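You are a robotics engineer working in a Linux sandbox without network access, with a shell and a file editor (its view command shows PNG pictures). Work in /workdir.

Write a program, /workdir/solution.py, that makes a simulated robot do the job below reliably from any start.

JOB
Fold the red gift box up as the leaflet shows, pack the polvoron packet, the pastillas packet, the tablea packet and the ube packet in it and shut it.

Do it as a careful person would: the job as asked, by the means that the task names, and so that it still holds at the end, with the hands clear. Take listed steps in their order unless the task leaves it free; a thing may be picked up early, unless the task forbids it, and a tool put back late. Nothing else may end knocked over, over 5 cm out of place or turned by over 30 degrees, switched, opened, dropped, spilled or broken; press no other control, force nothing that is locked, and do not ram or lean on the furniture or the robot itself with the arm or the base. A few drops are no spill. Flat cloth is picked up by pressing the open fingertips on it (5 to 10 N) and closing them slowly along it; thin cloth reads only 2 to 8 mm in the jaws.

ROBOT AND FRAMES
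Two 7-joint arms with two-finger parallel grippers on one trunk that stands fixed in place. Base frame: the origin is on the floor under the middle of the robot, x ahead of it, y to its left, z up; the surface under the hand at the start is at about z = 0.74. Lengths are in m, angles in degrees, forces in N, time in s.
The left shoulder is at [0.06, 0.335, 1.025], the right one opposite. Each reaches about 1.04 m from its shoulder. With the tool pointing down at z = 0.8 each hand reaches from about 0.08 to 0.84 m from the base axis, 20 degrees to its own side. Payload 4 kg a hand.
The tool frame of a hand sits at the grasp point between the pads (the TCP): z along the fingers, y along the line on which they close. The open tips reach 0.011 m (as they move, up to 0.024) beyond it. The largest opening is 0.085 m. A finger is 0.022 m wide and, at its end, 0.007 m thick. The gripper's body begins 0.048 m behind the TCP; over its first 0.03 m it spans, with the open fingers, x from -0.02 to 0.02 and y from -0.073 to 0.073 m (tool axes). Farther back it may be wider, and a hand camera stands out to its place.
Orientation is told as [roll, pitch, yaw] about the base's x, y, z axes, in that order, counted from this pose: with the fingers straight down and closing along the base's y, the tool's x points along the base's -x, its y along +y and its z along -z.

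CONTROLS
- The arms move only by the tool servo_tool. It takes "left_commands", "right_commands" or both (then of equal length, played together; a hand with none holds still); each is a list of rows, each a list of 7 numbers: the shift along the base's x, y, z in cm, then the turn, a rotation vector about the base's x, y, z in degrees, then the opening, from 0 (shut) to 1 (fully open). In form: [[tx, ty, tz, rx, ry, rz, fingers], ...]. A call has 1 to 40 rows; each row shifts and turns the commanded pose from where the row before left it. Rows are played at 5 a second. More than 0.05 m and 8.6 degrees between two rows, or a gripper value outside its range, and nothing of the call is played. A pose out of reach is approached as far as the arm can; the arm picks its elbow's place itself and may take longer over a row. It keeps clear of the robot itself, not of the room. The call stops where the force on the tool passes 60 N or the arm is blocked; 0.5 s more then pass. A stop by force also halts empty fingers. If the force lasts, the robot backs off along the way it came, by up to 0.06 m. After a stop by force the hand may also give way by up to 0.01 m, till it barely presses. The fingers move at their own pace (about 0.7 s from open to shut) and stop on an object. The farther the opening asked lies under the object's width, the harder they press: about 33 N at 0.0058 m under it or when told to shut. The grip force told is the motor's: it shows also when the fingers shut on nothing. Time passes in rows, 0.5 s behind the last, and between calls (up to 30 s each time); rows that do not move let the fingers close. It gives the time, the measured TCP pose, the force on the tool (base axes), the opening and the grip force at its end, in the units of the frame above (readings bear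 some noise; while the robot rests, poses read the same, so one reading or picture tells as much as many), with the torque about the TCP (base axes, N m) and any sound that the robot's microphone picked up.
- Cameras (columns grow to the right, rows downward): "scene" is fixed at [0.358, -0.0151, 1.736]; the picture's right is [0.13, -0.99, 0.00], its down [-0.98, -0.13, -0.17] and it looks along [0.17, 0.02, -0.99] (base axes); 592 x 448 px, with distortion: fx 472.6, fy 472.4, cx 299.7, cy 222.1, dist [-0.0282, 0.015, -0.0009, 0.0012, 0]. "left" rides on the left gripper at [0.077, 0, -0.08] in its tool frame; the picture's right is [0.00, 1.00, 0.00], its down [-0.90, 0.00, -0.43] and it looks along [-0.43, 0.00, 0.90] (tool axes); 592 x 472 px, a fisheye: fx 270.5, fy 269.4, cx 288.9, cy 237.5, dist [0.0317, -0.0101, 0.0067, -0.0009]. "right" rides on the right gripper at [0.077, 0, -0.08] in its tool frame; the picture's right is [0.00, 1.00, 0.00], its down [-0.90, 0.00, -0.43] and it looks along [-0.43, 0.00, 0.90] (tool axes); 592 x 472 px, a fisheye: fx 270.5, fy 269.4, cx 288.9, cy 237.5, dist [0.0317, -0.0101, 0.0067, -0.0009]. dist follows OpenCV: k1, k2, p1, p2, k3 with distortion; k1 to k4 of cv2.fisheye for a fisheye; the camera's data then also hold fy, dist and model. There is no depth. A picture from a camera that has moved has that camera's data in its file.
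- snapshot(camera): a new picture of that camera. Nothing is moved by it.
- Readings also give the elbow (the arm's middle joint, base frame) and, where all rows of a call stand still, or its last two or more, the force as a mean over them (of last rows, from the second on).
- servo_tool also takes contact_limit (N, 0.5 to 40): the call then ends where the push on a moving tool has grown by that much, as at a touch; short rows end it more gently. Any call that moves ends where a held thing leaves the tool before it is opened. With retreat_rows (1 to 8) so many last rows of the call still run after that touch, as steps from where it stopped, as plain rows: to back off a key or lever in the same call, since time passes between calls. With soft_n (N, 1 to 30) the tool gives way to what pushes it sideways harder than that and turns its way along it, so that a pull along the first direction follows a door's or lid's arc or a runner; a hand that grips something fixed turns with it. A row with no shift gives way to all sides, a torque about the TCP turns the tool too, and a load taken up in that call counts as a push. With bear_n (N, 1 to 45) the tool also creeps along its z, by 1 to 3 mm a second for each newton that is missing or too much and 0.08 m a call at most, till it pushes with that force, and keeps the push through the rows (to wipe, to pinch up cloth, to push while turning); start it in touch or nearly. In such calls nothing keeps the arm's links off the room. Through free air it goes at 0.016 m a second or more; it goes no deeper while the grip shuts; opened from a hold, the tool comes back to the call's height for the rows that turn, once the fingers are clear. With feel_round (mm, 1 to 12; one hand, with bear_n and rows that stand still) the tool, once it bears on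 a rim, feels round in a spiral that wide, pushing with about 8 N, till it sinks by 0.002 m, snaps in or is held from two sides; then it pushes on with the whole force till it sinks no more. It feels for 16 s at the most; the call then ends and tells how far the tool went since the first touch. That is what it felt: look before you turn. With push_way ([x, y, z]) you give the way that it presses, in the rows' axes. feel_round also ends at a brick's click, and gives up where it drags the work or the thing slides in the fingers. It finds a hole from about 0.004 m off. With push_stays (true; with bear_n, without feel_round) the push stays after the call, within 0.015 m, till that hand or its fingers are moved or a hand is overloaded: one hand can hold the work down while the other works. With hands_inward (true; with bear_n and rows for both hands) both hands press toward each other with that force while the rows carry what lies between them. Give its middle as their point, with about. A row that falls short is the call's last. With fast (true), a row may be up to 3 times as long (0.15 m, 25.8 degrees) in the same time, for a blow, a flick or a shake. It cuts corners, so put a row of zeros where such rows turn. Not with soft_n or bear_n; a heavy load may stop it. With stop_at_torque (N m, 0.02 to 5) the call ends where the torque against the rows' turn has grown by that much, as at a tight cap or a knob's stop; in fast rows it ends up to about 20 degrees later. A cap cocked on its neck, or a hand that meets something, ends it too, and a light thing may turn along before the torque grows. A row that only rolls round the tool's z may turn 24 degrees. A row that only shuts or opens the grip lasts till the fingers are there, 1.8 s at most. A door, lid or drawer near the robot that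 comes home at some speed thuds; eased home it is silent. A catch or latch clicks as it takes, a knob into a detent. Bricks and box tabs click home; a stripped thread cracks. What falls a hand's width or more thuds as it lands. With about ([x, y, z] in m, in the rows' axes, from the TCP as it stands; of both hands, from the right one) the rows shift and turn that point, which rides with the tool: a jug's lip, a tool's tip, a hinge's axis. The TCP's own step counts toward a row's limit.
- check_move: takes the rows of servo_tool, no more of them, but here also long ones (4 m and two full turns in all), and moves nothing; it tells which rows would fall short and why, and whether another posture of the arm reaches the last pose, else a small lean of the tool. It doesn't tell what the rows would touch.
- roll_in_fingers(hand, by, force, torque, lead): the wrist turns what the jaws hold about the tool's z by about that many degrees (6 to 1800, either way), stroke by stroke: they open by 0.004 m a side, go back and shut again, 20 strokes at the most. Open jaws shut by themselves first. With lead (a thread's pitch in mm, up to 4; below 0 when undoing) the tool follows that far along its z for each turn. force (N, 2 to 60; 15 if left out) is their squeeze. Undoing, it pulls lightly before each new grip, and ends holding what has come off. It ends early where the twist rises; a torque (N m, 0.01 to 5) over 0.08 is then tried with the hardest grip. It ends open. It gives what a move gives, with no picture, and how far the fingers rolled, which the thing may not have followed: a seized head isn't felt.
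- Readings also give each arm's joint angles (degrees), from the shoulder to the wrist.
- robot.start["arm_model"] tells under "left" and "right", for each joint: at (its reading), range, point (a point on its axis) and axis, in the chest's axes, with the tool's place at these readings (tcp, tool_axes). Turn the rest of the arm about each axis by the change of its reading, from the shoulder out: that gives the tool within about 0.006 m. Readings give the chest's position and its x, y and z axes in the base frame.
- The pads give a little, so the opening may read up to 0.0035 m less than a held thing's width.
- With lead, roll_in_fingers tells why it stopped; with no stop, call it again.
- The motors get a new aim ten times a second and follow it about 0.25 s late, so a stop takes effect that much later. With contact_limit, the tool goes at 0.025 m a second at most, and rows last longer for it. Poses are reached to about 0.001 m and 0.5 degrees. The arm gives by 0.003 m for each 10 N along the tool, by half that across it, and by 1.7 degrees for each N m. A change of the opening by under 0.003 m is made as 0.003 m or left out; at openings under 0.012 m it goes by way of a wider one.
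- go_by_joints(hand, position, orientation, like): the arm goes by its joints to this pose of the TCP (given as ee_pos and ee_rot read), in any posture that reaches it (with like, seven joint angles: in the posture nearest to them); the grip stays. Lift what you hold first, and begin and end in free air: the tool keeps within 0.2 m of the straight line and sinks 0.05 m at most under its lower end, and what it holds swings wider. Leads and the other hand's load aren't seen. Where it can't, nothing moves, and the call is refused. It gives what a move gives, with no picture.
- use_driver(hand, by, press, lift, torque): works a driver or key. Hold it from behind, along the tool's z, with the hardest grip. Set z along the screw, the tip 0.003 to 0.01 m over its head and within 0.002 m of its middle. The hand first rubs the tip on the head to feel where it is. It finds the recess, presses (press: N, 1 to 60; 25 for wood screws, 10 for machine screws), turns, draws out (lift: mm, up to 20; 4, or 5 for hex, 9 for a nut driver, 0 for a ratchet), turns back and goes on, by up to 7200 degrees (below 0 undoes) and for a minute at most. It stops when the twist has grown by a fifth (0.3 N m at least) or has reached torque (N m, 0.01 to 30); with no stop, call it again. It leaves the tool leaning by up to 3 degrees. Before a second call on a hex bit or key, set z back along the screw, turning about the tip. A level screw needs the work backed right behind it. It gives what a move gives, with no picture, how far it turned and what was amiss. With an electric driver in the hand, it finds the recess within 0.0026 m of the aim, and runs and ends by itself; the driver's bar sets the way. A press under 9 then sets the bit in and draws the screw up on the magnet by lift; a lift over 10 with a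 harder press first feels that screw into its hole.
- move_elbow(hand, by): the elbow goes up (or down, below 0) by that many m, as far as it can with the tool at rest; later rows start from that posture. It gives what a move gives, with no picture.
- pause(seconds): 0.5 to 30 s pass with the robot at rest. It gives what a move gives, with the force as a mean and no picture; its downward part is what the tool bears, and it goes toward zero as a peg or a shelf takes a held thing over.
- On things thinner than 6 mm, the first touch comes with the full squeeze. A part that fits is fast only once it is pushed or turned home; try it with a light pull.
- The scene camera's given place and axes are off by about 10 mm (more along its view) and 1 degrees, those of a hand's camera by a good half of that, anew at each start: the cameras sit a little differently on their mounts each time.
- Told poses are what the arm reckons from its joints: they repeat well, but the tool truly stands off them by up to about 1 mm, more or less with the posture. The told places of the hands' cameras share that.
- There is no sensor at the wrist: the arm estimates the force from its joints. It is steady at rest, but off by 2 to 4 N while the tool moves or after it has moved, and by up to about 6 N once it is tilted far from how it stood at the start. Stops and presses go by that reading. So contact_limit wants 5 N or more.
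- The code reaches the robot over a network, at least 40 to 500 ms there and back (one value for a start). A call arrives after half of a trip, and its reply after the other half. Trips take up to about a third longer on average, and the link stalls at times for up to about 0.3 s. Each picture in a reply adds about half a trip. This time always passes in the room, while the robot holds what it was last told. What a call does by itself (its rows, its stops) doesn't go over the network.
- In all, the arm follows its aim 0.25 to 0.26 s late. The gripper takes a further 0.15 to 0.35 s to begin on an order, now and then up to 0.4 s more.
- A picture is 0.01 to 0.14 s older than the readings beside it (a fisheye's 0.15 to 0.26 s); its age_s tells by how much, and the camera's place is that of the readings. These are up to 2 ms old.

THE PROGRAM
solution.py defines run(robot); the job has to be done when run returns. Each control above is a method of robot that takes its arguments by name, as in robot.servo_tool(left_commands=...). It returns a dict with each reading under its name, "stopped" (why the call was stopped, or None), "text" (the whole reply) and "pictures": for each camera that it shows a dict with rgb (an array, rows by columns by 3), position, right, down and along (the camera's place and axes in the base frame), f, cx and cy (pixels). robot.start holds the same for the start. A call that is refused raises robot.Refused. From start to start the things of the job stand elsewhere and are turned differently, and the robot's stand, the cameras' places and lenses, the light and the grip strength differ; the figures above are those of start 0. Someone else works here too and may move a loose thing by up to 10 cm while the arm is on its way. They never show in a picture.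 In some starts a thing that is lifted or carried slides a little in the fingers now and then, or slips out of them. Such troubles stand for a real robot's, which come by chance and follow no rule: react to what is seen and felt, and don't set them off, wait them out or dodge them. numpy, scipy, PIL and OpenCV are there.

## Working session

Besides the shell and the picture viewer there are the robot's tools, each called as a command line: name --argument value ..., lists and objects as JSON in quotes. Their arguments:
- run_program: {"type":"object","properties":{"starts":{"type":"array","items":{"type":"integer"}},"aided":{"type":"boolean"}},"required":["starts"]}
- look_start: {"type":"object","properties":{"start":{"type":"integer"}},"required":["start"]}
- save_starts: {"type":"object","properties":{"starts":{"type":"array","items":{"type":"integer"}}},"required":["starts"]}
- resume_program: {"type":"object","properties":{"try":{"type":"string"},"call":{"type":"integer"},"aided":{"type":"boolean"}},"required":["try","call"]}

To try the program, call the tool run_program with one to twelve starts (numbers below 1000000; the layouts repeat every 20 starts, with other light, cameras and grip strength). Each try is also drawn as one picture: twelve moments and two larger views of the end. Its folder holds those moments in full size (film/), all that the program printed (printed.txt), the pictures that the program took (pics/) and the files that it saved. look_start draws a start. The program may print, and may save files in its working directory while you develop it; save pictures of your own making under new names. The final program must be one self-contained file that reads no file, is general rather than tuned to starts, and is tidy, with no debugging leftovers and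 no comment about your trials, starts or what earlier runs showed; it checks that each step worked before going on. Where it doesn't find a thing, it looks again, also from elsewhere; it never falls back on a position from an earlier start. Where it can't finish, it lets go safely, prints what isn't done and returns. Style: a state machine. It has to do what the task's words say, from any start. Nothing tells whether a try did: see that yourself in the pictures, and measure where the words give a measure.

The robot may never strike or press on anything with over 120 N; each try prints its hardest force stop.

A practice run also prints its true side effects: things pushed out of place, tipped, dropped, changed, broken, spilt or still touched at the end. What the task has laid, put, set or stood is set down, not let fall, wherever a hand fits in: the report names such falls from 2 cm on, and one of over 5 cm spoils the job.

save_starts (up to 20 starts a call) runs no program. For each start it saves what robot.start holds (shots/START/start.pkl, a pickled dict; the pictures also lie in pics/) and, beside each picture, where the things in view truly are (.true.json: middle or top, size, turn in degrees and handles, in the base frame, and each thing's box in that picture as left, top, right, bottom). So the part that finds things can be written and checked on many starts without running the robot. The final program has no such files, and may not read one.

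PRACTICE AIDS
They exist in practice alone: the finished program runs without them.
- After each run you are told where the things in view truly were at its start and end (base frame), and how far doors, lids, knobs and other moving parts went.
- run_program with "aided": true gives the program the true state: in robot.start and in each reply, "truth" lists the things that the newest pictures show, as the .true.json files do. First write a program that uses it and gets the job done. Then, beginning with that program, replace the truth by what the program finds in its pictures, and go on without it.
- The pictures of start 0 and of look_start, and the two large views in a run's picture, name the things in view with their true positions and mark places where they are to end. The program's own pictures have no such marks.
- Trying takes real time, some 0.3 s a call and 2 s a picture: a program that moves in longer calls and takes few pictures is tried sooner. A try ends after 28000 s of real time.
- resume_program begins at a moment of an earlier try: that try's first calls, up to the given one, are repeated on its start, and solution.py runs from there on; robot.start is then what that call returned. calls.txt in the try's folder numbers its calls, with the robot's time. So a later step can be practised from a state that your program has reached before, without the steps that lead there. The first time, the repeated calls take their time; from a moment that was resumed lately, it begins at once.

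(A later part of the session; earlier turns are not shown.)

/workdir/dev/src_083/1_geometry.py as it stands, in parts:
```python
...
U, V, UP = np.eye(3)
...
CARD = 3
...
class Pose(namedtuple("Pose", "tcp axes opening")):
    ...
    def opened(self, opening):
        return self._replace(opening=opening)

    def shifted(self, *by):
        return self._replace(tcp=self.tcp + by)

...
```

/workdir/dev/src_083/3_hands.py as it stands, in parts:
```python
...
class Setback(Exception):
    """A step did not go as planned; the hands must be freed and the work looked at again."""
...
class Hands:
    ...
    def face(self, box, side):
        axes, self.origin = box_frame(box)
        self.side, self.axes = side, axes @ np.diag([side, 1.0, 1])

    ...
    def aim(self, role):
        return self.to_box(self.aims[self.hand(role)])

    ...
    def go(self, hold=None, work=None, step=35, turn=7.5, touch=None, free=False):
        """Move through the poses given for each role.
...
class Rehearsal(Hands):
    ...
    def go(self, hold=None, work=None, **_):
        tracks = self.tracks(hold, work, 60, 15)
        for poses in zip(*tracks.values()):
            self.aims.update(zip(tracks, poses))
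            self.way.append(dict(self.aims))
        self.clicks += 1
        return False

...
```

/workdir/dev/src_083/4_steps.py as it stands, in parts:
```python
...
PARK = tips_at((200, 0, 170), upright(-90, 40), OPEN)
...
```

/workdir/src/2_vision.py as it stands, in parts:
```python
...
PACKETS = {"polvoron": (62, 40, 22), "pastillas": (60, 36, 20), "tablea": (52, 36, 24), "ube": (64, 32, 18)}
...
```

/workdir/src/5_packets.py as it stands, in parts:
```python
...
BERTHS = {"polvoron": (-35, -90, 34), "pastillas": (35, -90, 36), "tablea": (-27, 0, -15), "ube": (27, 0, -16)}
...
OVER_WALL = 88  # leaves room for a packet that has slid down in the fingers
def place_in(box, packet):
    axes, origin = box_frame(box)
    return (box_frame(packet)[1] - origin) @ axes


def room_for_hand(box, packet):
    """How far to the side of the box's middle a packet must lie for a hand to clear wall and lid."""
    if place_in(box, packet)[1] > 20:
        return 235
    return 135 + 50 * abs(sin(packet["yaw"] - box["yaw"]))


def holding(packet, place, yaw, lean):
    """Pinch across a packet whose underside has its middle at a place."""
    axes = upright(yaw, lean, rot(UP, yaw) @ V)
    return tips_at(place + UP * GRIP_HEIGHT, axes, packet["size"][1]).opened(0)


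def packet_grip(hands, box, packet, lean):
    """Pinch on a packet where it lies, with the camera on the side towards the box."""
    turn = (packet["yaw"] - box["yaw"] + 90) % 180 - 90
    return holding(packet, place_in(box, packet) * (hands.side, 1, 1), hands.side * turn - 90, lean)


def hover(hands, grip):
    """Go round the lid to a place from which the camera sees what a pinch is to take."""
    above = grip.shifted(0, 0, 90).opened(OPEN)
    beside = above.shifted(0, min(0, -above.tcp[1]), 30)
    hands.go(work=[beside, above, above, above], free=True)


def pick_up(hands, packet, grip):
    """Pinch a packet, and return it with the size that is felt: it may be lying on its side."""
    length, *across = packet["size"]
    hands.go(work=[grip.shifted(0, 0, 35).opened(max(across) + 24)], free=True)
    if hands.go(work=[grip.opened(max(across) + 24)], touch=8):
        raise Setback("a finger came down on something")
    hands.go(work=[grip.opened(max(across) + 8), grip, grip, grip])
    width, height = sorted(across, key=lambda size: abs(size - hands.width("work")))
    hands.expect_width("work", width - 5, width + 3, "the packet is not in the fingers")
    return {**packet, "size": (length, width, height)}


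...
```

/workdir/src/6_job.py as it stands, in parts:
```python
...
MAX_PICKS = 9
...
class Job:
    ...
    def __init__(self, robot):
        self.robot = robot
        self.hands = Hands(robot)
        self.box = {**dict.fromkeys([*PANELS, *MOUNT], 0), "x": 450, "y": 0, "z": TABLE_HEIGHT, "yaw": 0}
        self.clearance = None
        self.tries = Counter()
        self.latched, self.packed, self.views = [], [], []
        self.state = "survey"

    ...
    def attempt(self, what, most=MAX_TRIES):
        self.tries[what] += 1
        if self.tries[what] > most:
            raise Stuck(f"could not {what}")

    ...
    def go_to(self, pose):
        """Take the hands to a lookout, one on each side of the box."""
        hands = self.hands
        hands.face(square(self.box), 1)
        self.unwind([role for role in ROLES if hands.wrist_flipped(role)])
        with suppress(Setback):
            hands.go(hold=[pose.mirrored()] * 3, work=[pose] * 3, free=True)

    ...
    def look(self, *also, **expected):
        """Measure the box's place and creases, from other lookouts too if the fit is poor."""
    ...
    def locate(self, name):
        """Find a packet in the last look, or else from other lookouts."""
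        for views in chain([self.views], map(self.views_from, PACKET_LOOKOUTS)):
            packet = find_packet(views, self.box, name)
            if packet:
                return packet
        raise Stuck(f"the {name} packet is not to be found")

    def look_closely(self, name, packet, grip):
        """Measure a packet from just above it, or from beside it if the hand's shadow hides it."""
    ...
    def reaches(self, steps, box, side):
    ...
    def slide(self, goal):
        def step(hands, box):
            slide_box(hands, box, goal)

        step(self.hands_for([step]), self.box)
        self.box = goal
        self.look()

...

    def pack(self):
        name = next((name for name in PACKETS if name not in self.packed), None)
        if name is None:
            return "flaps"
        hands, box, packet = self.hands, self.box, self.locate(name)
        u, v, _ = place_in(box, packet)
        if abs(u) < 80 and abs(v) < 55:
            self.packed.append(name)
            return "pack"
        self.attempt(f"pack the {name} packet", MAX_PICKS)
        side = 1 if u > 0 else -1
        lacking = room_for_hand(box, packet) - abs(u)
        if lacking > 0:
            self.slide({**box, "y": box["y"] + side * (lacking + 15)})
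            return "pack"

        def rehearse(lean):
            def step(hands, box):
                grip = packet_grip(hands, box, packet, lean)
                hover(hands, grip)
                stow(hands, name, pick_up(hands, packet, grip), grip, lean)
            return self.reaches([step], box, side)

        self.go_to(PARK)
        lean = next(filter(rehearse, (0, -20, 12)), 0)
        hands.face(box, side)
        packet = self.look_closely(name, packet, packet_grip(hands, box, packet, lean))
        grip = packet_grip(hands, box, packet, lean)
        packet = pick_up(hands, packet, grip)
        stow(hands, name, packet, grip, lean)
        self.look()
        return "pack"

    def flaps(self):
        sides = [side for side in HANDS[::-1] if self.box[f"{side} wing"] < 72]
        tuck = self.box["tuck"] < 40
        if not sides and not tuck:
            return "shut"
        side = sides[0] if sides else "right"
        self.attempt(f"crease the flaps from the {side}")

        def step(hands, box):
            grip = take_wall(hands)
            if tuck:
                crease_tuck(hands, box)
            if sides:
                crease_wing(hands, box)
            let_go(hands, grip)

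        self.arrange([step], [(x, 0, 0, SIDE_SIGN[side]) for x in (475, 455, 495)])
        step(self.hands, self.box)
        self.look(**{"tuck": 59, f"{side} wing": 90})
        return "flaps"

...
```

resume_program --try "085_start57" --call 277 --aided true

```text
start 57: the program ran to its end; ended at 970 s after 202 calls; force stops 0; side effects: gift polvoron was dropped, not set down; polvoron packet was let fall 8 cm into its place; picture: runs/086_start57/film.png
truly, at the start (base frame, m): red gift box middle [0.359, 0.045, 0.741], turned -113.0 degrees; polvoron packet middle [0.333, 0.332, 0.751], turned -94.0 degrees; red gift box inside top [0.362, 0.044, 0.743], turned -113.0 degrees; pastillas packet middle [0.478, 0.337, 0.75], turned -81.0 degrees; tablea packet middle [0.352, -0.267, 0.752], turned -83.0 degrees; ube packet middle [0.51, -0.28, 0.749], turned -107.0 degrees; red gift box right lid wing middle [0.483, -0.123, 0.741], turned to 0.0 degrees (shut 90.0, open 0.0); red gift box right back ear middle [0.395, -0.097, 0.741], turned to 0.0 degrees (shut 90.0, open 0.0); red gift box left inner wall middle [0.435, 0.224, 0.741], turned to 0.0 degrees (shut 90.0, open 0.0); red gift box left wall top middle [0.422, 0.192, 0.741], turned to 0.0 degrees (shut 90.0, open 0.0); red gift box right wall top middle [0.296, -0.102, 0.741], turned to 0.0 degrees (shut 90.0, open 0.0); red gift box left outer wall middle [0.408, 0.16, 0.741], turned to -0.0 degrees (shut 90.0, open 0.0); red gift box right outer wall middle [0.31, -0.07, 0.741], turned to -0.0 degrees (shut 90.0, open 0.0); red gift box right inner wall middle [0.282, -0.133, 0.741], turned to 0.0 degrees (shut 90.0, open 0.0); red gift box lid middle [0.524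, -0.025, 0.741], turned to -0.0 degrees (shut 90.0, open 0.0); red gift box back wall middle [0.442, 0.009, 0.741], turned to -0.0 degrees (shut 90.0, open 0.0)
truly, at the end (base frame, m): red gift box middle [0.49, 0.088, 0.741], turned -90.0 degrees; polvoron packet middle [0.489, 0.108, 0.754], turned -73.0 degrees; red gift box inside top [0.494, 0.088, 0.743], turned -90.0 degrees; pastillas packet middle [0.493, 0.042, 0.764], turned -91.0 degrees; tablea packet middle [0.475, 0.109, 0.783], turned 3.0 degrees; ube packet middle [0.511, -0.283, 0.749], turned -98.0 degrees; red gift box left lid wing middle [0.568, 0.194, 0.86], turned to -1.2 degrees (shut 90.0, open 0.0); red gift box right lid wing middle [0.569, -0.016, 0.86], turned to -0.6 degrees (shut 90.0, open 0.0); red gift box tuck flap middle [0.594, 0.089, 0.94], turned to -0.0 degrees (shut 90.0, open 0.0); red gift box right wall top middle [0.491, -0.002, 0.805], turned to 87.4 degrees (shut 90.0, open 0.0); red gift box left wall top middle [0.49, 0.179, 0.805], turned to 89.0 degrees (shut 90.0, open 0.0); red gift box lid middle [0.568, 0.089, 0.859], turned to -17.4 degrees (shut 90.0, open 0.0); red gift box right outer wall middle [0.491, -0.005, 0.773], turned to 89.6 degrees (shut 90.0, open 0.0); red gift box left outer wall middle [0.49, 0.182, 0.773], turned to 89.6 degrees (shut 90.0, open 0.0); red gift box right inner wall middle [0.491, 0.002, 0.774], turned to 92.0 degrees (shut 90.0, open 0.0); red gift box left inner wall middle [0.49, 0.175, 0.774], turned to 90.3 degrees (shut 90.0, open 0.0)
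truly, parts that move: red gift box right lid wing turns from 90 (shut) to 0 (open) degrees: 0 at the start, -0.6 to 0 on the way, -0.6 at the end; red gift box right back ear turns from 90 (shut) to 0 (open) degrees: 0 at the start, 0 to 89.5 on the way, 89.5 at the end; red gift box left inner wall turns from 90 (shut) to 0 (open) degrees: 0 at the start, 0 to 90.3 on the way, 90.3 at the end; red gift box left wall top turns from 90 (shut) to 0 (open) degrees: 0 at the start, 0 to 89 on the way, 89 at the end; red gift box right wall top turns from 90 (shut) to 0 (open) degrees: 0 at the start, 0 to 87.4 on the way, 87.4 at the end; red gift box left outer wall turns from 90 (shut) to 0 (open) degrees: -0 at the start, -0 to 89.6 on the way, 89.6 at the end; red gift box right outer wall turns from 90 (shut) to 0 (open) degrees: -0 at the start, -0 to 89.6 on the way, 89.6 at the end; red gift box right inner wall turns from 90 (shut) to 0 (open) degrees: 0 at the start, 0 to 92 on the way, 92 at the end
pack: the way into the box is blocked
pack: the way into the box is blocked
pack: the way into the box is blocked
pack: the way into the box is blocked
pack: the way into the box is blocked
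pack: the way into the box is blocked
pack: the way into the box is blocked
pack: the way into the box is blocked
pack: the way into the box is blocked
Not finished: could not pack the ube packet; stopped at the step 'pack'.
```

```bash
cd /workdir; grep -v -e 'go_to' -e check -e 'fit wrong' -e let_go runs/086_start57/log.txt | sed -n '1,/flaps/p' | cut -c1-190; tail -2 runs/086_start57/log.txt
```

```text
== 277 pack (491 4 0.3)  Lid -17
find tablea None 
find tablea (467 -111 74) uv(115 -25) (52, 36, 24) err(-0.3 3.6 -13)
282 take_front:748  R(-32 -59 107) F(-3 -1 1) w50 j95,25,52,30 box(1 -2 -0) B 89 F 90 Lid -17 
283 take_front:749  R(-32 -60 52) F(-2 -1 1) w50 j98,30,45,26 box(1 -2 -0)  
284 take_front:750  R(-32 -60 52) F(-1 -1 1) w3 j98,30,45,26 box(1 -1 -0)  
285 slide_box:763  R(-32 -60 52) F(-2 -0 -0) w3 j86,29,51,22 box(1 -1 -0) pas(-39 1 25 y-91 t26) pol(19 -2 14 y-74 t0) 
286 leave_front:756  R(-52 -59 138) F(-0 -1 -0) w50 j85,24,60,27 box(1 -1 -0)  
== 289 pack (492 87 0.8) err(1.8 -0.7 0.8) Lid -17/-17 T -39/-0
find tablea (467 -127 -97) uv(214 -28) (52, 36, 24) err(0.2 -11.8 -4)
292 hover:1083  R(213 -28 122) F(3 0 -0) w85 j99,46,63,106 box(-1 -2 -1) RBE 90 
find tablea (467 -116 -92) uv(203 -28) (52, 24, 36) err(-0.2 -1.3 1)
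294 pick_up:1089  R(203 -28 68) F(1 0 -1) w60 j101,52,57,105 box(-1 -2 -1)  
295 pick_up:1090  R(204 -28 33) F(2 -1 1) w60 j102,57,54,102 box(-1 -2 -1)  
296 pick_up:1092  R(204 -28 33) F(3 -2 1) w24 j102,57,54,103 box(-1 -2 -1)  
297 stow:1112  R(-27 -19 121) F(1 -0 -0) w24 j64,48,77,106 box(-1 -2 -1) tab(-28 -18 106 y1 t90) 
298 stow:1114  R(-27 -18 58) F(1 -2 -1) w24 j67,51,71,104 box(-1 -2 -1) tab(-27 -17 43 y1 t90) stopped in row 3 (right hand): the force on the tool changed by as much as was asked; the comma
299 stow:1121  R(-27 -19 89) F(1 -0 -0) w31 j66,50,74,105 box(-1 -2 -1)  
300 stow:1124  R(-27 -19 178) F(1 0 -0) w31 j59,45,84,109 box(-1 -2 -1)  
== 303 pack (492 87 0.8) err(2.0 -1.1 0.8) Lid -16/-17 T -42/-0
find tablea (476 89 -87) uv(-3 -16) (52, 36, 24) err(1.6 -24.6 2)
== 303 pack (492 87 0.8) err(2.0 -1.1 0.8) Lid -16/-17 T -42/-0
find ube None 
find ube (510 -281 -20) uv(368 13) (64, 32, 18) err(-0.0 -0.8 -3)
309 hover:1083  R(368 12 123) F(2 -0 0) w85 j100,27,52,39 box(-1 -2 -1)  
find ube (510 -281 -16) uv(368 13) (64, 32, 18) err(0.4 -1.1 1)
311 pick_up:1089  R(368 13 68) F(3 2 0) w56 j102,32,45,40 box(-1 -2 -1)  
312 pick_up:1090  R(368 13 33) F(1 1 2) w56 j104,35,40,37 box(-1 -2 -1)  
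313 pick_up:1092  R(368 13 33) F(1 1 2) w32 j104,35,40,37 box(-1 -2 -1)  
314 stow:1112  R(27 -21 120) F(2 1 -0) w32 j74,47,73,106 box(-1 -2 -1) ube(27 -21 97 y1 t0) 
315 stow:1114  R(27 -19 79) F(3 -0 1) w32 j76,50,69,104 box(-1 -2 -1) pas(39 0 25 y-91 t24) ube(27 -19 56 y0 t0) stopped in row 2 (right hand): the force on the tool changed by as much as wa
316 stow:1117  R(369 12 71) F(1 -1 -1) w32 j102,31,46,41 box(-1 -2 -1) ube(368 13 48 y-106 t1) 
317 stow:1118  R(369 12 33) F(0 -2 3) w32 j104,35,40,38 box(-1 -2 -1) ube(368 13 9 y-105 t1) 
== SETBACK the way into the box is blocked
== 322 pack (492 87 0.8) err(2.4 -0.8 0.8) Lid -16/-17 T -40/-0
find ube None 
find ube (510 -281 -19) uv(368 13) (64, 32, 18) err(0.1 0.2 -3)
328 hover:1083  R(368 13 122) F(1 1 -1) w85 j100,27,52,42 box(-1 -2 -1)  
find ube (510 -281 -14) uv(369 12) (64, 32, 18) err(-0.1 -0.5 2)
330 pick_up:1089  R(369 13 68) F(1 1 1) w56 j103,31,45,42 box(-1 -2 -1)  
331 pick_up:1090  R(369 12 32) F(1 -1 1) w56 j104,34,40,40 box(-1 -2 -1)  
332 pick_up:1092  R(369 12 32) F(1 -2 2) w32 j104,34,40,40 box(-1 -2 -1) ube(368 12 9 y-103 t0) 
333 stow:1112  R(27 -20 120) F(1 -1 -1) w32 j74,47,73,106 box(-1 -2 -1) ube(27 -21 96 y1 t0) 
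334 stow:1114  R(26 -20 78) F(1 -1 2) w32 j77,49,67,105 box(-1 -2 -1) pas(41 0 25 y-91 t24) tab(-21 -17 43 y3 t90) ube(26 -21 55 y2 t1) stopped in row 3 (right hand): the force on the tool c
335 stow:1117  R(370 11 72) F(2 0 -1) w32 j102,30,45,44 box(-1 -2 -1) ube(369 11 48 y-104 t1) 
336 stow:1118  R(369 12 33) F(1 -3 0) w32 j104,32,40,42 box(-1 -2 -1) ube(368 12 9 y-104 t0) 
== SETBACK the way into the box is blocked
== 341 pack (492 87 0.9) err(2.2 -1.3 0.9) Lid -16/-17 T -39/-0
find ube None 
find ube (509 -281 -16) uv(368 12) (64, 32, 18) err(0.3 -0.4 -2)
347 hover:1083  R(368 11 123) F(1 0 1) w85 j100,25,52,46 box(-1 -2 -1)  
find ube (509 -282 -14) uv(369 11) (64, 32, 18) err(-0.1 -0.9 -0)
349 pick_up:1089  R(369 11 67) F(1 -1 1) w56 j103,29,44,44 box(-1 -2 -1)  
350 pick_up:1090  R(369 11 33) F(0 -1 -1) w56 j104,32,38,42 box(-1 -2 -1)  
351 pick_up:1092  R(369 11 32) F(1 -1 -0) w32 j105,32,38,42 box(-1 -2 -1)  
352 stow:1112  R(27 -20 121) F(4 0 0) w32 j74,46,72,107 box(-1 -2 -1) ube(27 -21 97 y1 t0) 
353 stow:1114  R(28 -20 78) F(1 -2 3) w32 j77,48,67,105 box(-1 -2 -1) ube(27 -21 55 y1 t0) stopped in row 2 (right hand): the force on the tool changed by as much as was asked; the commanded
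354 stow:1117  R(368 11 72) F(3 1 -1) w32 j103,29,44,45 box(-1 -2 -1) ube(367 11 48 y-104 t0) 
355 stow:1118  R(368 11 33) F(0 -0 1) w32 j104,32,39,42 box(-1 -2 -1) ube(367 11 9 y-104 t0) 
== SETBACK the way into the box is blocked
== 360 pack (492 87 0.8) err(2.0 -0.9 0.8) Lid -16/-17 T -43/-0
find ube None 
find ube (510 -280 -17) uv(368 13) (64, 32, 18) err(0.7 -0.5 -3)
366 hover:1083  R(368 13 122) F(3 -2 1) w85 j100,23,50,46 box(-1 -2 -1)  
find ube (510 -280 -12) uv(368 13) (64, 32, 18) err(1.1 -0.4 2)
368 pick_up:1089  R(368 12 67) F(2 -3 1) w56 j103,28,44,47 box(-1 -2 -1)  
369 pick_up:1090  R(367 13 33) F(0 1 -1) w56 j104,30,39,45 box(-1 -2 -1)  
370 pick_up:1092  R(367 13 33) F(1 0 -0) w32 j104,30,39,45 box(-1 -2 -1) ube(367 13 9 y-102 t0) 
371 stow:1112  R(27 -20 121) F(3 0 -2) w32 j74,44,72,108 box(-1 -2 -1) ube(27 -19 97 y1 t0) 
372 stow:1114  R(27 -19 78) F(4 -1 0) w32 j76,47,67,106 box(-1 -2 -1) ube(26 -18 54 y1 t1) stopped in row 2 (right hand): the force on the tool changed by as much as was asked; the commanded
373 stow:1117  R(368 13 72) F(4 -0 -1) w32 j103,27,44,48 box(-1 -2 -1) pas(43 0 24 y-91 t24) ube(368 13 48 y-102 t1) 
374 stow:1118  R(368 13 33) F(3 -0 -0) w32 j104,30,38,45 box(-1 -2 -1) ube(368 13 9 y-102 t0) stopped in row 2 (right hand): the force on the tool changed by as much as was asked; the comman
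== SETBACK the way into the box is blocked
== 379 pack (492 87 0.8) err(1.9 -0.7 0.8) Lid -16/-17 T -40/-0
find ube None 
find ube (511 -282 -13) uv(369 14) (64, 32, 18) err(0.6 -0.5 -1)
385 hover:1083  R(369 14 122) F(2 -2 0) w85 j100,22,50,51 box(-1 -2 -1)  
find ube (510 -281 -11) uv(369 13) (64, 32, 18) err(-0.1 -0.5 1)
387 pick_up:1089  R(369 13 68) F(2 -1 0) w56 j103,26,43,49 box(-1 -2 -1)  
388 pick_up:1090  R(369 13 32) F(2 -0 1) w56 j104,28,38,48 box(-1 -2 -1)  
389 pick_up:1092  R(369 13 33) F(1 -1 -0) w32 j104,29,38,48 box(-1 -2 -1)  
390 stow:1112  R(27 -20 120) F(2 -1 -1) w32 j74,43,70,109 box(-1 -2 -1) ube(27 -20 96 y0 t0) 
391 stow:1114  R(27 -21 78) F(0 1 2) w32 j77,45,65,107 box(-1 -2 -1) ube(26 -20 54 y0 t0) stopped in row 3 (right hand): the force on the tool changed by as much as was asked; the commanded 
392 stow:1117  R(369 14 72) F(3 -2 0) w32 j102,25,44,51 box(-1 -2 -1) ube(368 14 48 y-101 t1) 
393 stow:1118  R(369 13 33) F(-0 -1 2) w32 j104,27,38,49 box(-1 -2 -1) ube(368 13 9 y-101 t1) 
== SETBACK the way into the box is blocked
== 398 pack (492 87 0.8) err(1.9 -0.9 0.8) Lid -16/-17 T -36/-0
find ube None 
find ube (511 -281 -13) uv(369 14) (64, 32, 18) err(0.6 -0.4 -2)
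404 hover:1083  R(368 14 122) F(2 -1 -1) w85 j100,20,50,53 box(-1 -2 -1)  
find ube (511 -281 -11) uv(368 14) (64, 32, 18) err(0.6 -0.0 0)
406 pick_up:1089  R(369 13 68) F(3 0 1) w56 j103,24,42,52 box(-1 -2 -1)  
407 pick_up:1090  R(368 14 32) F(0 0 -0) w56 j104,26,38,50 box(-1 -2 -1)  
408 pick_up:1092  R(368 14 33) F(0 0 -0) w32 j104,26,38,50 box(-1 -2 -1)  
409 stow:1112  R(26 -20 120) F(2 -1 -2) w32 j74,42,70,109 box(-1 -2 -1) ube(26 -19 96 y1 t0) 
410 stow:1114  R(26 -19 77) F(1 1 1) w32 j76,44,65,108 box(-1 -2 -1) ube(26 -18 54 y1 t0) stopped in row 2 (right hand): the force on the tool changed by as much as was asked; the commanded 
411 stow:1117  R(370 13 73) F(2 -0 -1) w32 j103,23,43,53 box(-1 -2 -1) ube(369 13 49 y-101 t1) 
412 stow:1118  R(370 13 33) F(0 -0 2) w32 j104,26,38,51 box(-1 -2 -1) ube(369 13 9 y-100 t0) 
== SETBACK the way into the box is blocked
== 417 pack (492 87 0.8) err(2.3 -0.9 0.8) Lid -16/-17 T -43/-0
find ube None 
find ube (510 -283 -13) uv(370 12) (64, 32, 18) err(-0.0 -0.6 -3)
423 hover:1083  R(370 12 122) F(2 0 -0) w85 j100,19,50,54 box(-1 -2 -1)  
find ube (510 -283 -11) uv(370 13) (64, 32, 18) err(0.2 -0.5 -1)
425 pick_up:1089  R(369 13 67) F(3 1 2) w56 j103,22,42,53 box(-1 -2 -1)  
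426 pick_up:1090  R(369 12 33) F(2 -0 0) w56 j104,25,36,52 box(-1 -2 -1)  
427 pick_up:1092  R(370 12 33) F(2 -0 -0) w32 j104,24,37,52 box(-1 -2 -1)  
428 stow:1112  R(27 -20 120) F(2 -0 -2) w32 j74,40,69,110 box(-1 -2 -1) ube(26 -20 96 y1 t0) 
429 stow:1114  R(27 -19 78) F(3 1 2) w32 j76,42,64,109 box(-1 -2 -1) ube(26 -20 54 y1 t0) stopped in row 2 (right hand): the force on the tool changed by as much as was asked; the commanded 
430 stow:1117  R(371 12 72) F(2 1 -0) w32 j103,21,43,55 box(-1 -2 -1) ube(370 11 48 y-100 t1) 
431 stow:1118  R(370 12 33) F(2 -1 3) w32 j104,24,37,53 box(-1 -2 -1) ube(370 11 9 y-100 t1) 
== SETBACK the way into the box is blocked
== 436 pack (492 87 0.9) err(2.0 -1.1 0.9) Lid -16/-17 T -40/-0
find ube None 
find ube (509 -284 -12) uv(371 12) (64, 32, 18) err(0.3 -0.9 -2)
442 hover:1083  R(372 11 123) F(3 2 -1) w85 j100,18,49,56 box(-1 -2 -1)  
find ube (509 -283 -10) uv(371 12) (64, 32, 18) err(0.5 -0.5 -0)
444 pick_up:1089  R(370 12 66) F(1 -1 1) w56 j103,21,42,54 box(-1 -2 -1)  
445 pick_up:1090  R(371 12 33) F(1 -2 -2) w56 j105,23,36,53 box(-1 -2 -1)  
446 pick_up:1092  R(371 12 34) F(2 1 -2) w32 j105,23,36,53 box(-1 -2 -1)  
447 stow:1112  R(28 -19 121) F(2 0 -2) w32 j74,39,68,111 box(-1 -2 -1) ube(28 -19 96 y1 t1) 
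448 stow:1114  R(27 -20 78) F(3 -0 0) w32 j77,41,63,110 box(-1 -2 -1) ube(27 -21 53 y1 t1) stopped in row 2 (right hand): the force on the tool changed by as much as was asked; the commanded
449 stow:1117  R(370 11 72) F(1 -1 -2) w32 j103,20,42,57 box(-1 -2 -1) ube(369 11 47 y-100 t0) 
450 stow:1118  R(370 12 34) F(3 -0 2) w32 j104,22,37,55 box(-1 -2 -1) ube(369 12 9 y-101 t0) 
== SETBACK the way into the box is blocked
== 455 pack (492 87 0.8) err(2.1 -0.8 0.8) Lid -16/-17 T -43/-0
find ube None 
find ube (510 -283 -11) uv(370 13) (64, 32, 18) err(-0.3 -0.6 -0)
461 hover:1083  R(370 13 122) F(2 -0 1) w85 j100,16,49,58 box(-1 -2 -1)  
find ube (510 -282 -8) uv(370 13) (64, 32, 18) err(0.3 -0.3 3)
463 pick_up:1089  R(369 13 68) F(2 0 -1) w56 j103,20,41,58 box(-1 -2 -1)  
464 pick_up:1090  R(370 13 32) F(2 -1 2) w56 j104,21,36,57 box(-1 -2 -1)  
465 pick_up:1092  R(370 13 32) F(2 -0 2) w32 j104,21,36,57 box(-1 -2 -1) ube(369 14 9 y-98 t0) 
466 stow:1112  R(26 -20 120) F(3 1 -1) w32 j74,38,68,112 box(-1 -2 -1) ube(26 -20 97 y1 t0) 
467 stow:1114  R(27 -21 76) F(3 1 2) w32 j76,40,63,110 box(-1 -2 -1) pas(45 0 24 y-91 t22) ube(27 -20 53 y1 t0) stopped in row 3 (right hand): the force on the tool changed by as much as was
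468 stow:1117  R(371 14 72) F(2 0 -1) w32 j103,19,41,59 box(-1 -2 -1) pol(-21 -3 14 y-73 t0) ube(370 14 49 y-98 t0) 
469 stow:1118  R(370 13 32) F(2 2 0) w32 j105,21,36,57 box(-1 -2 -1) ube(369 14 9 y-98 t0) 
== SETBACK the way into the box is blocked
== 474 pack (492 87 0.7) err(2.2 -0.7 0.7) Lid -16/-17 T -40/-0
find ube None 
find ube (512 -283 -10) uv(371 15) (64, 32, 18) err(0.5 -0.4 -2)
== 479 end (492 87 0.7) err(2.2 -0.7 0.7) Lid -16/-17 T -40/-0
mount [ 2.55  0.57 -0.25 -0.1   0.03  0.1  -1.95  7.51 -0.87 -0.2  -0.06  0.18] z 739.9
== 479 end (492 87 0.7) err(2.2 -0.7 0.7) Lid -16/-17 T -40/-0
mount [ 2.55  0.57 -0.25 -0.1   0.03  0.1  -1.95  7.51 -0.87 -0.2  -0.06  0.18] z 739.9
```

```bash
cd /workdir; grep -B1 -E '(stow|pack|carry).*left the tool' runs/0[0-9][0-9]_*/log.txt | grep -v '^--' | sed 's/log.txt//; s/runs.//; s/ j[-0-9,]*//; s/the commanded.*//' | cut -c1-200
```

```text
044_start1/-213 pick_up:952  L(324 94 32) F(2 -1 -0) w36 box(2 -2 -0)  
044_start1/:214 stow:969  L(235 -9 63) F(-1 1 -2) w0 box(2 -2 -0) pas(284 -10 11 y-94 t0) stopped in row 12 (left hand): the held thing left the tool; 
044_start1/-256 pick_up:952  R(300 -37 32) F(1 0 3) w36 box(-2 -1 -0)  
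044_start1/:257 stow:969  R(230 -10 64) F(1 -1 1) w0 box(-2 -1 -0) tab(260 -10 13 y-61 t0) stopped in row 11 (right hand): the held thing left the tool; 
055_start1/-202 pick_up:991  L(298 -67 31) F(-1 0 1) w40 box(2 -1 0) pol(299 -67 12 y-101 t0) 
055_start1/:203 stow:1008  L(291 -10 63) F(0 -0 -0) w0 box(2 -1 0) pol(300 -40 12 y-103 t0) stopped in row 6 (left hand): the held thing left the tool; 
055_start1/-253 pick_up:991  R(300 -31 33) F(-1 -2 2) w36 box(-2 -1 0)  
055_start1/:254 stow:1008  R(262 -10 65) F(-0 0 2) w0 box(-2 -1 0) tab(294 -9 13 y-82 t0) stopped in row 7 (right hand): the held thing left the tool; 
055_start4/-248 pick_up:991  R(347 -72 32) F(-1 -0 2) w36 box(-0 0 -0)  
055_start4/:249 stow:1008  R(106 -11 107) F(-1 0 1) w0 box(-0 0 -0) tab(150 -10 13 y0 t0) stopped in row 25 (right hand): the held thing left the tool; 
055_start7/-220 pick_up:991  L(306 154 32) F(2 1 2) w36 box(0 0 0)  
055_start7/:221 stow:1008  L(306 7 64) F(2 -1 -0) w0 box(0 0 0) pas(305 58 10 y-88 t0) stopped in row 9 (left hand): the held thing left the tool; 
056_start10/-247 pick_up:1001  R(301 19 32) F(-1 -1 1) w32 box(0 -1 -0)  
056_start10/:248 stow:1018  R(205 -9 64) F(1 -2 0) w0 box(0 -1 -0) ube(229 -10 9 y-34 t0) stopped in row 13 (right hand): the held thing left the tool; 
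056_start12/-212 pick_up:1001  L(287 49 32) F(2 -0 0) w36 box(-1 -1 0) pas(286 48 10 y-70 t0) 
056_start12/:213 stow:1018  L(274 -10 63) F(1 1 -2) w0 box(-1 -1 0) pas(286 12 10 y-66 t0) stopped in row 6 (left hand): the held thing left the tool; 
056_start14/-220 pick_up:1001  L(294 168 32) F(-0 1 -0) w36 box(-0 -1 -0)  
056_start14/:221 stow:1018  L(147 -10 103) F(0 0 -1) w0 box(-0 -1 -0) pas(174 -10 10 y-87 t0) stopped in row 17 (left hand): the held thing left the tool; 
064_start15/-236 pick_up:1028  R(316 -26 33) F(1 -1 1) w36 box(-1 -1 -1)  
064_start15/:237 stow:1045  R(144 -9 107) F(-0 1 1) w0 box(-1 -1 -1) tab(176 -7 12 y-4 t0) stopped in row 19 (right hand): the held thing left the tool; 
064_start18/-263 pick_up:1028  R(331 -4 33) F(-1 -0 0) w32 box(-1 -1 0)  
064_start18/:264 stow:1045  R(316 -9 65) F(-1 -0 1) w0 box(-1 -1 0) ube(332 -5 9 y-98 t0) stopped in row 5 (right hand): the held thing left the tool; 
066_start20/-249 pick_up:1037  R(323 -56 33) F(0 0 1) w36 box(-1 -1 -0)  
066_start20/:250 stow:1054  R(205 -10 72) F(1 -1 1) w0 box(-1 -1 -0) tab(227 -12 12 y-40 t0) stopped in row 15 (right hand): the held thing left the tool; 
066_start22/-233 pick_up:1037  R(351 -118 32) F(-1 -0 1) w36 box(0 0 -0)  
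066_start22/:234 stow:1054  R(351 -73 72) F(0 1 -1) w0 box(0 0 -0) tab(337 -107 13 y-102 t0) stopped in row 5 (right hand): the held thing left the tool; 
066_start27/-251 pick_up:1037  R(425 29 33) F(0 1 -2) w36 box(1 -0 -0) tab(424 28 12 y-55 t0) 
066_start27/:252 stow:1054  R(274 -10 73) F(2 0 -3) w0 box(1 -0 -0) tab(323 -12 12 y-33 t0) stopped in row 11 (right hand): the held thing left the tool; 
078_start43/-202 pick_up:1050  L(261 -67 33) F(0 0 2) w40 box(-0 -1 -0) pol(261 -67 11 y-91 t0) 
078_start43/:203 stow:1067  L(151 -11 110) F(-0 0 1) w0 box(-0 -1 -0) pol(167 -11 11 y-88 t0) stopped in row 12 (left hand): the held thing left the tool; 
078_start49/-254 pick_up:1050  L(295 94 32) F(-0 -2 1) w36 box(0 -1 0)  
078_start49/:255 stow:1067  L(128 -9 120) F(0 -0 2) w0 box(0 -1 0) pas(154 -11 11 y-92 t0) stopped in row 17 (left hand): the held thing left the tool; 
083_start58/-255 pick_up:1077  R(348 -165 32) F(-2 0 0) w36 box(-0 0 -1)  
083_start58/:256 stow:1094  R(178 -9 72) F(-0 -0 -0) w0 box(-0 0 -1) tab(202 -9 11 y-21 t0) stopped in row 24 (right hand): the held thing left the tool; 
083_start60/-212 pick_up:1077  L(309 -64 32) F(-1 -0 0) w40 box(1 -1 -0) pol(310 -63 11 y-66 t0) 
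083_start60/:213 stow:1094  L(144 -10 119) F(-2 0 -1) w0 box(1 -1 -0) pol(160 -9 11 y-91 t0) stopped in row 15 (left hand): the held thing left the tool; 
083_start60/-226 pick_up:1077  L(160 -9 33) F(-1 1 -1) w40 box(0 -1 -0)  
083_start60/:227 stow:1094  L(139 -7 121) F(-3 1 1) w6 box(0 -1 -0) pol(161 -7 11 y-83 t0) stopped in row 6 (left hand): the held thing left the tool; 
083_start60/-257 pick_up:1077  L(267 55 33) F(-2 1 1) w36 box(0 -1 0) pas(267 55 10 y-67 t0) 
083_start60/:258 stow:1094  L(117 -8 121) F(-3 1 0) w0 box(0 -1 0) pas(147 -8 10 y-91 t0) stopped in row 14 (left hand): the held thing left the tool; 
083_start63/-250 pick_up:1077  R(312 -91 33) F(1 0 1) w36 box(-0 -2 -0)  
083_start63/:251 stow:1094  R(182 -10 72) F(1 1 -1) w0 box(-0 -2 -0) tab(207 -9 13 y-22 t0) stopped in row 18 (right hand): the held thing left the tool; 
```

```bash
cd /workdir; python3 - <<'E'
p='src/5_packets.py'; s=open(p).read()
s=s.replace('''def room_for_hand(''','''def lies_inside(box, packet):
    u, v, _ = place_in(box, packet)
    return abs(u) < 80 and abs(v) < 55


def room_for_hand(''')
s=s.replace('''    """Pinch on a packet where it lies, with the camera on the side towards the box."""
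    turn = (packet["yaw"] - box["yaw"] + 90) % 180 - 90
    return holding(packet, place_in(box, packet) * (hands.side, 1, 1), hands.side * turn - 90, lean)
''','''    """Pinch on a packet where it lies, with the camera towards the box or, inside it, away from the lid."""
    least, floor = (-135, CARD) if lies_inside(box, packet) else (-180, 0)
    yaw = (hands.side * (packet["yaw"] - box["yaw"]) - 90 - least) % 180 + least
    return holding(packet, place_in(box, packet) * (hands.side, 1, 1) + UP * floor, yaw, lean)
''')
s=s.replace('''def pick_up(hands, packet, grip):''','''def pick_up(hands, packet, grip, margin):''')
s=s.replace('''    hands.go(work=[grip.shifted(0, 0, 35).opened(max(across) + 24)], free=True)
    if hands.go(work=[grip.opened(max(across) + 24)], touch=8):
''','''    wide = grip.opened(max(across) + 2 * margin)
    hands.go(work=[wide.shifted(0, 0, 60)] * 3 + [wide.shifted(0, 0, 35)], free=True)
    if hands.go(work=[wide], touch=8):
''')
open(p,'w').write(s)
p='src/6_job.py'; s=open(p).read()
a=s.index('    def pack(self):'); b=s.index('    def flaps(self):')
s=s[:a]+'''    def pack(self):
        name = next((name for name in PACKETS if name not in self.packed), None)
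        if name is None:
            return "flaps"
        box, packet = self.box, self.locate(name)
        u, inside = place_in(box, packet)[0], lies_inside(box, packet)
        if inside and (name in self.set_down or self.tries[f"move the {name} packet to its berth"] >= 2):
            self.packed.append(name)
            return "pack"
        self.attempt(f"move the {name} packet to its berth" if inside else f"pack the {name} packet", MAX_PICKS)
        side, lacking = (1 if u > 0 else -1), room_for_hand(box, packet) - abs(u)
        if lacking > 0 and not inside:
            self.slide({**box, "y": box["y"] + side * (lacking + 15)})
            return "pack"

        def move(hands, packet, lean):
            grip = packet_grip(hands, box, packet, lean)
            stow(hands, name, pick_up(hands, packet, grip, 5 if inside else 12), grip, lean)

        def in_reach(lean):
            def step(hands, box):
                hover(hands, packet_grip(hands, box, packet, lean))
                move(hands, packet, lean)
            return self.reaches([step], box, side)

        self.go_to(PARK)
        lean = next(filter(in_reach, (0, -20, 12)), 0)
        self.hands.face(box, side)
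        move(self.hands, self.look_closely(name, packet, packet_grip(self.hands, box, packet, lean)), lean)
        self.set_down.append(name)
        self.look()
        return "pack"

'''+s[b:]
s=s.replace("self.latched, self.packed, self.views = [], [], []","self.latched, self.set_down, self.packed, self.views = [], [], [], []")
open(p,'w').write(s)
E
cat > dev/x.py <<'E'

_stow = stow
DROPS = {'polvoron': (20, -4), 'pastillas': (45, -7), 'tablea': (10, -16), 'ube': (50, -14)}
def stow(hands, name, packet, grip, lean):
    if name in DROPS and not isinstance(hands, Rehearsal):
        u, v = DROPS.pop(name); yaw = BERTHS[name][1]
        at = lambda *p: holding(packet, np.array(p, float), yaw, lean)
        hands.go(work=[grip.shifted(0, 0, 40), grip.shifted(0, -10 - grip.tcp[1], 40), at(170, -10, 40), at(145, -10, OVER_WALL), at(u, v, OVER_WALL)], step=25, free=True)
        hands.go(work=[hands.aim('work').opened(60)] * 5)
        raise Setback('test')
    _stow(hands, name, packet, grip, lean)
E
python3 dev/mk.py 083_start57 208 extra=dev/x.py stop=flaps
```

```text
(no output)
```

resume_program --try "083_start57" --call 208 --aided true

```text
start 57: the program ran to its end; ended at 743 s after 177 calls; force stops 0; side effects: gift polvoron was dropped, not set down; gift pastillas was dropped, not set down; gift tablea was dropped, not set down; gift ube was dropped, not set down; polvoron packet was let fall 6 cm into its place; pastillas packet was let fall 8 cm into its place; picture: runs/087_start57/film.png
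truly, at the start (base frame, m): red gift box middle [0.359, 0.045, 0.741], turned -113.0 degrees; polvoron packet middle [0.333, 0.332, 0.751], turned -94.0 degrees; red gift box inside top [0.362, 0.044, 0.743], turned -113.0 degrees; pastillas packet middle [0.478, 0.337, 0.75], turned -81.0 degrees; tablea packet middle [0.352, -0.267, 0.752], turned -83.0 degrees; ube packet middle [0.51, -0.28, 0.749], turned -107.0 degrees; red gift box right lid wing middle [0.483, -0.123, 0.741], turned to 0.0 degrees (shut 90.0, open 0.0); red gift box right back ear middle [0.395, -0.097, 0.741], turned to 0.0 degrees (shut 90.0, open 0.0); red gift box left inner wall middle [0.435, 0.224, 0.741], turned to 0.0 degrees (shut 90.0, open 0.0); red gift box left wall top middle [0.422, 0.192, 0.741], turned to 0.0 degrees (shut 90.0, open 0.0); red gift box right wall top middle [0.296, -0.102, 0.741], turned to 0.0 degrees (shut 90.0, open 0.0); red gift box left outer wall middle [0.408, 0.16, 0.741], turned to -0.0 degrees (shut 90.0, open 0.0); red gift box right outer wall middle [0.31, -0.07, 0.741], turned to -0.0 degrees (shut 90.0, open 0.0); red gift box right inner wall middle [0.282, -0.133, 0.741], turned to 0.0 degrees (shut 90.0, open 0.0); red gift box lid middle [0.524, -0.025, 0.741], turned to -0.0 degrees (shut 90.0, open 0.0); red gift box back wall middle [0.442, 0.009, 0.741], turned to -0.0 degrees (shut 90.0, open 0.0)
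truly, at the end (base frame, m): red gift box middle [0.489, -0.018, 0.741], turned -89.0 degrees; polvoron packet middle [0.523, 0.013, 0.754], turned -88.0 degrees; red gift box inside top [0.493, -0.018, 0.743], turned -89.0 degrees; pastillas packet middle [0.483, 0.027, 0.753], turned -88.0 degrees; tablea packet middle [0.474, -0.028, 0.755], turned 1.0 degrees; ube packet middle [0.477, -0.069, 0.752], turned -3.0 degrees; red gift box right lid wing middle [0.569, -0.122, 0.86], turned to -0.6 degrees (shut 90.0, open 0.0); red gift box left lid wing middle [0.565, 0.088, 0.86], turned to -1.2 degrees (shut 90.0, open 0.0); red gift box right wall top middle [0.491, -0.109, 0.804], turned to 93.3 degrees (shut 90.0, open 0.0); red gift box left wall top middle [0.488, 0.072, 0.805], turned to 89.0 degrees (shut 90.0, open 0.0); red gift box tuck flap middle [0.593, -0.017, 0.94], turned to -0.0 degrees (shut 90.0, open 0.0); red gift box right outer wall middle [0.491, -0.112, 0.773], turned to 89.6 degrees (shut 90.0, open 0.0); red gift box right inner wall middle [0.491, -0.105, 0.773], turned to 86.1 degrees (shut 90.0, open 0.0); red gift box right front ear middle [0.458, -0.109, 0.772], turned to 89.5 degrees (shut 90.0, open 0.0); red gift box right back ear middle [0.524, -0.108, 0.772], turned to 89.5 degrees (shut 90.0, open 0.0); red gift box left outer wall middle [0.488, 0.075, 0.773], turned to 89.6 degrees (shut 90.0, open 0.0)
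truly, parts that move: red gift box right lid wing turns from 90 (shut) to 0 (open) degrees: 0 at the start, -0.6 to 0 on the way, -0.6 at the end; red gift box right back ear turns from 90 (shut) to 0 (open) degrees: 0 at the start, 0 to 89.7 on the way, 89.5 at the end; red gift box left inner wall turns from 90 (shut) to 0 (open) degrees: 0 at the start, 0 to 90.3 on the way, 90.3 at the end; red gift box left wall top turns from 90 (shut) to 0 (open) degrees: 0 at the start, 0 to 89 on the way, 89 at the end; red gift box right wall top turns from 90 (shut) to 0 (open) degrees: 0 at the start, 0 to 94.6 on the way, 93.3 at the end; red gift box left outer wall turns from 90 (shut) to 0 (open) degrees: -0 at the start, -0 to 89.6 on the way, 89.6 at the end; red gift box right outer wall turns from 90 (shut) to 0 (open) degrees: -0 at the start, -0 to 90.1 on the way, 89.6 at the end; red gift box right inner wall turns from 90 (shut) to 0 (open) degrees: 0 at the start, 0 to 91.9 on the way, 86.1 at the end
pack: test
pack: test
pack: a finger came down on something
pack: a finger came down on something
pack: test
pack: a finger came down on something
pack: a finger came down on something
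pack: test
pack: a finger came down on something
pack: a finger came down on something
Not finished: dev stop; stopped at the step 'flaps'.
```

```bash
cd /workdir; grep -v -e 'go_to' -e check -e 'fit wrong' -e let_go -e '^== [0-9]' -e None -e hover runs/087_start57/log.txt | sed 's/ j[-0-9,]*//; s/ box([-0-9 ]*)//; s/the force on the tool.*//' | cut -c1-150 | head -90
```

```text
find polvoron (333 330 -4) uv(-328 -155) (62, 40, 22) err(-0.4 -1.6 0)
find polvoron (334 331 -4) uv(-329 -154) (62, 40, 22) err(0.6 -0.9 -0)
216 pick_up:1096  L(328 -154 67) F(1 -1 1) w64  
217 pick_up:1097  L(329 -155 31) F(-1 -2 0) w64  
218 pick_up:1099  L(329 -155 32) F(-1 -2 0) w40  
219 stow:1567  L(20 -4 119) F(2 -0 -1) w40 pol(20 -3 98 y-90 t0) 
220 stow:1568  L(20 -4 119) F(2 -1 -2) w60 pol(20 -3 14 y-94 t0) 
== SETBACK test
find polvoron (486 20 -4) uv(-16 -5) (62, 40, 22) err(-1.4 -4.3 -0)
find polvoron (487 29 -3) uv(-25 -3) (62, 40, 22) err(-0.1 4.7 1)
230 pick_up:1096  L(24 -3 70) F(2 -0 -0) w50  
231 pick_up:1097  L(25 -3 34) F(1 -0 1) w50  
232 pick_up:1099  L(25 -4 35) F(1 -1 0) w40  
233 stow:1119  L(36 0 119) F(1 -1 -1) w40 pol(30 1 99 y-90 t0) 
234 stow:1121  L(35 -0 35) F(0 0 3) w40 pol(30 1 14 y-90 t0) 
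235 stow:1128  L(35 0 64) F(-1 -1 -2) w47  
236 push_back:1139  L(35 -35 56) F(1 -1 0) w20  
237 push_back:1140  L(35 -35 33) F(1 -0 1) w20  
238 push_back:1142  L(35 -2 33) F(1 -1 -0) w20 pol(31 36 14 y-90 t0) 
239 stow:1131  L(35 -2 124) F(-1 -1 -2) w20  
find polvoron (528 27 -3) uv(-22 35) (62, 40, 22) err(1.7 -8.3 -3)
find pastillas (480 336 4) uv(-331 -12) (60, 36, 20) err(1.8 -1.5 -5)
find pastillas (477 337 8) uv(-332 -16) (60, 36, 20) err(-1.5 -0.3 -1)
247 pick_up:1096  L(332 -16 66) F(1 -1 -0) w60  
248 pick_up:1097  L(332 -16 32) F(1 -1 -0) w60  
249 pick_up:1099  L(332 -16 33) F(1 -0 -0) w36  
250 stow:1567  L(45 -8 120) F(-0 1 -2) w36 pas(46 -7 97 y-90 t0) 
251 stow:1568  L(45 -7 121) F(0 0 -2) w60 pas(46 -6 13 y-89 t0) 
== SETBACK test
find pastillas (489 68 3) uv(-63 -3) (60, 36, 20) err(2.7 17.5 2)
find pastillas (483 52 1) uv(-48 -9) (60, 36, 20) err(-2.9 1.7 0)
267 pick_up:1096  L(47 -8 70) F(-1 -1 0) w46  
268 pick_up:1097  L(48 -8 46) F(0 -1 2) w46  stopped in row 1 (left hand): 
== SETBACK a finger came down on something
find pastillas (487 63 -8) uv(-59 -5) (60, 36, 20) err(0.7 13.4 -9)
find pastillas (483 52 1) uv(-48 -9) (60, 36, 20) err(-2.7 2.4 0)
278 pick_up:1096  L(48 -8 71) F(1 0 -2) w46  
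279 pick_up:1097  L(48 -8 46) F(0 -1 0) w46  stopped in row 2 (left hand): 
== SETBACK a finger came down on something
find pastillas (487 60 -8) uv(-55 -5) (60, 36, 20) err(0.8 10.0 -9)
find tablea (352 -270 2) uv(275 -140) (52, 36, 24) err(-0.2 -2.9 -5)
find tablea (351 -267 7) uv(272 -140) (52, 36, 24) err(-0.7 -0.4 -0)
289 pick_up:1096  R(273 -141 68) F(2 -0 -0) w60  
290 pick_up:1097  R(273 -140 32) F(0 -1 -1) w60  
291 pick_up:1099  R(272 -141 32) F(1 -0 -1) w36  
292 stow:1567  R(10 -16 119) F(3 -2 -0) w36 tab(10 -16 100 y0 t0) 
293 stow:1568  R(10 -16 119) F(4 1 0) w60 tab(9 -17 15 y0 t0) 
== SETBACK test
find tablea (477 -4 -91) uv(9 -15) (52, 36, 24) err(2.5 -0.3 -1)
find tablea (478 -4 -88) uv(9 -14) (52, 36, 24) err(3.3 -0.3 2)
312 pick_up:1096  R(8 -14 70) F(2 -1 1) w46  
313 pick_up:1097  R(8 -14 44) F(2 -0 4) w46  stopped in row 2 (right hand): 
== SETBACK a finger came down on something
find tablea (474 -5 -87) uv(9 -18) (52, 36, 24) err(-0.7 -1.2 3)
find tablea (479 -6 -90) uv(11 -13) (52, 36, 24) err(4.5 -2.4 -0)
332 pick_up:1096  R(10 -13 70) F(1 1 0) w46  
333 pick_up:1097  R(10 -13 44) F(3 1 2) w46  stopped in row 1 (right hand): 
== SETBACK a finger came down on something
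find tablea (473 -5 -88) uv(9 -19) (52, 36, 24) err(-1.8 -0.9 2)
find ube (509 -280 -17) uv(284 17) (64, 32, 18) err(-0.9 0.1 -0)
find ube (509 -281 -17) uv(285 17) (64, 32, 18) err(-0.7 -0.9 -0)
352 pick_up:1096  R(285 18 67) F(2 -2 1) w56  
353 pick_up:1097  R(285 16 32) F(2 0 0) w56  
354 pick_up:1099  R(285 16 33) F(2 -0 0) w32  
355 stow:1567  R(50 -15 120) F(1 1 -0) w32 ube(50 -14 97 y0 t0) 
356 stow:1568  R(50 -15 121) F(1 0 -0) w60 ube(49 -14 12 y-4 t0) 
== SETBACK test
find ube (482 -54 -88) uv(59 -10) (64, 32, 18) err(4.1 -9.2 6)
find ube (477 -49 -95) uv(53 -15) (64, 32, 18) err(-0.6 -3.5 -1)
366 pick_up:1096  R(52 -15 79) F(2 -3 18) w43 RI 86 RR 94 
367 pick_up:1097  R(53 -15 49) F(2 0 0) w42 pas(-41 -7 13 y-89 t0) pol(-27 33 14 y-89 t0) tab(14 -17 15 y0 t0) ube(55 -15 12 y-4 t0) stopped in row 2 
== SETBACK a finger came down on something
find ube (481 -70 -87) uv(58 -10) (64, 32, 18) err(4.7 -8.5 6)
find ube (476 -65 -93) uv(53 -15) (64, 32, 18) err(0.3 -3.1 -0)
377 pick_up:1096  R(52 -14 81) F(3 -3 20) w43  
378 pick_up:1097  R(53 -15 80) F(1 -0 1) w42  stopped in row 1 (right hand): 
== SETBACK a finger came down on something
find ube (478 -64 -91) uv(45 -14) (64, 18, 32) err(0.5 4.7 2)
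mount [ 2.55  0.57 -0.25 -0.1   0.03  0.1  -1.95  7.51 -0.87 -0.2  -0.06  0.18] z 739.9
```

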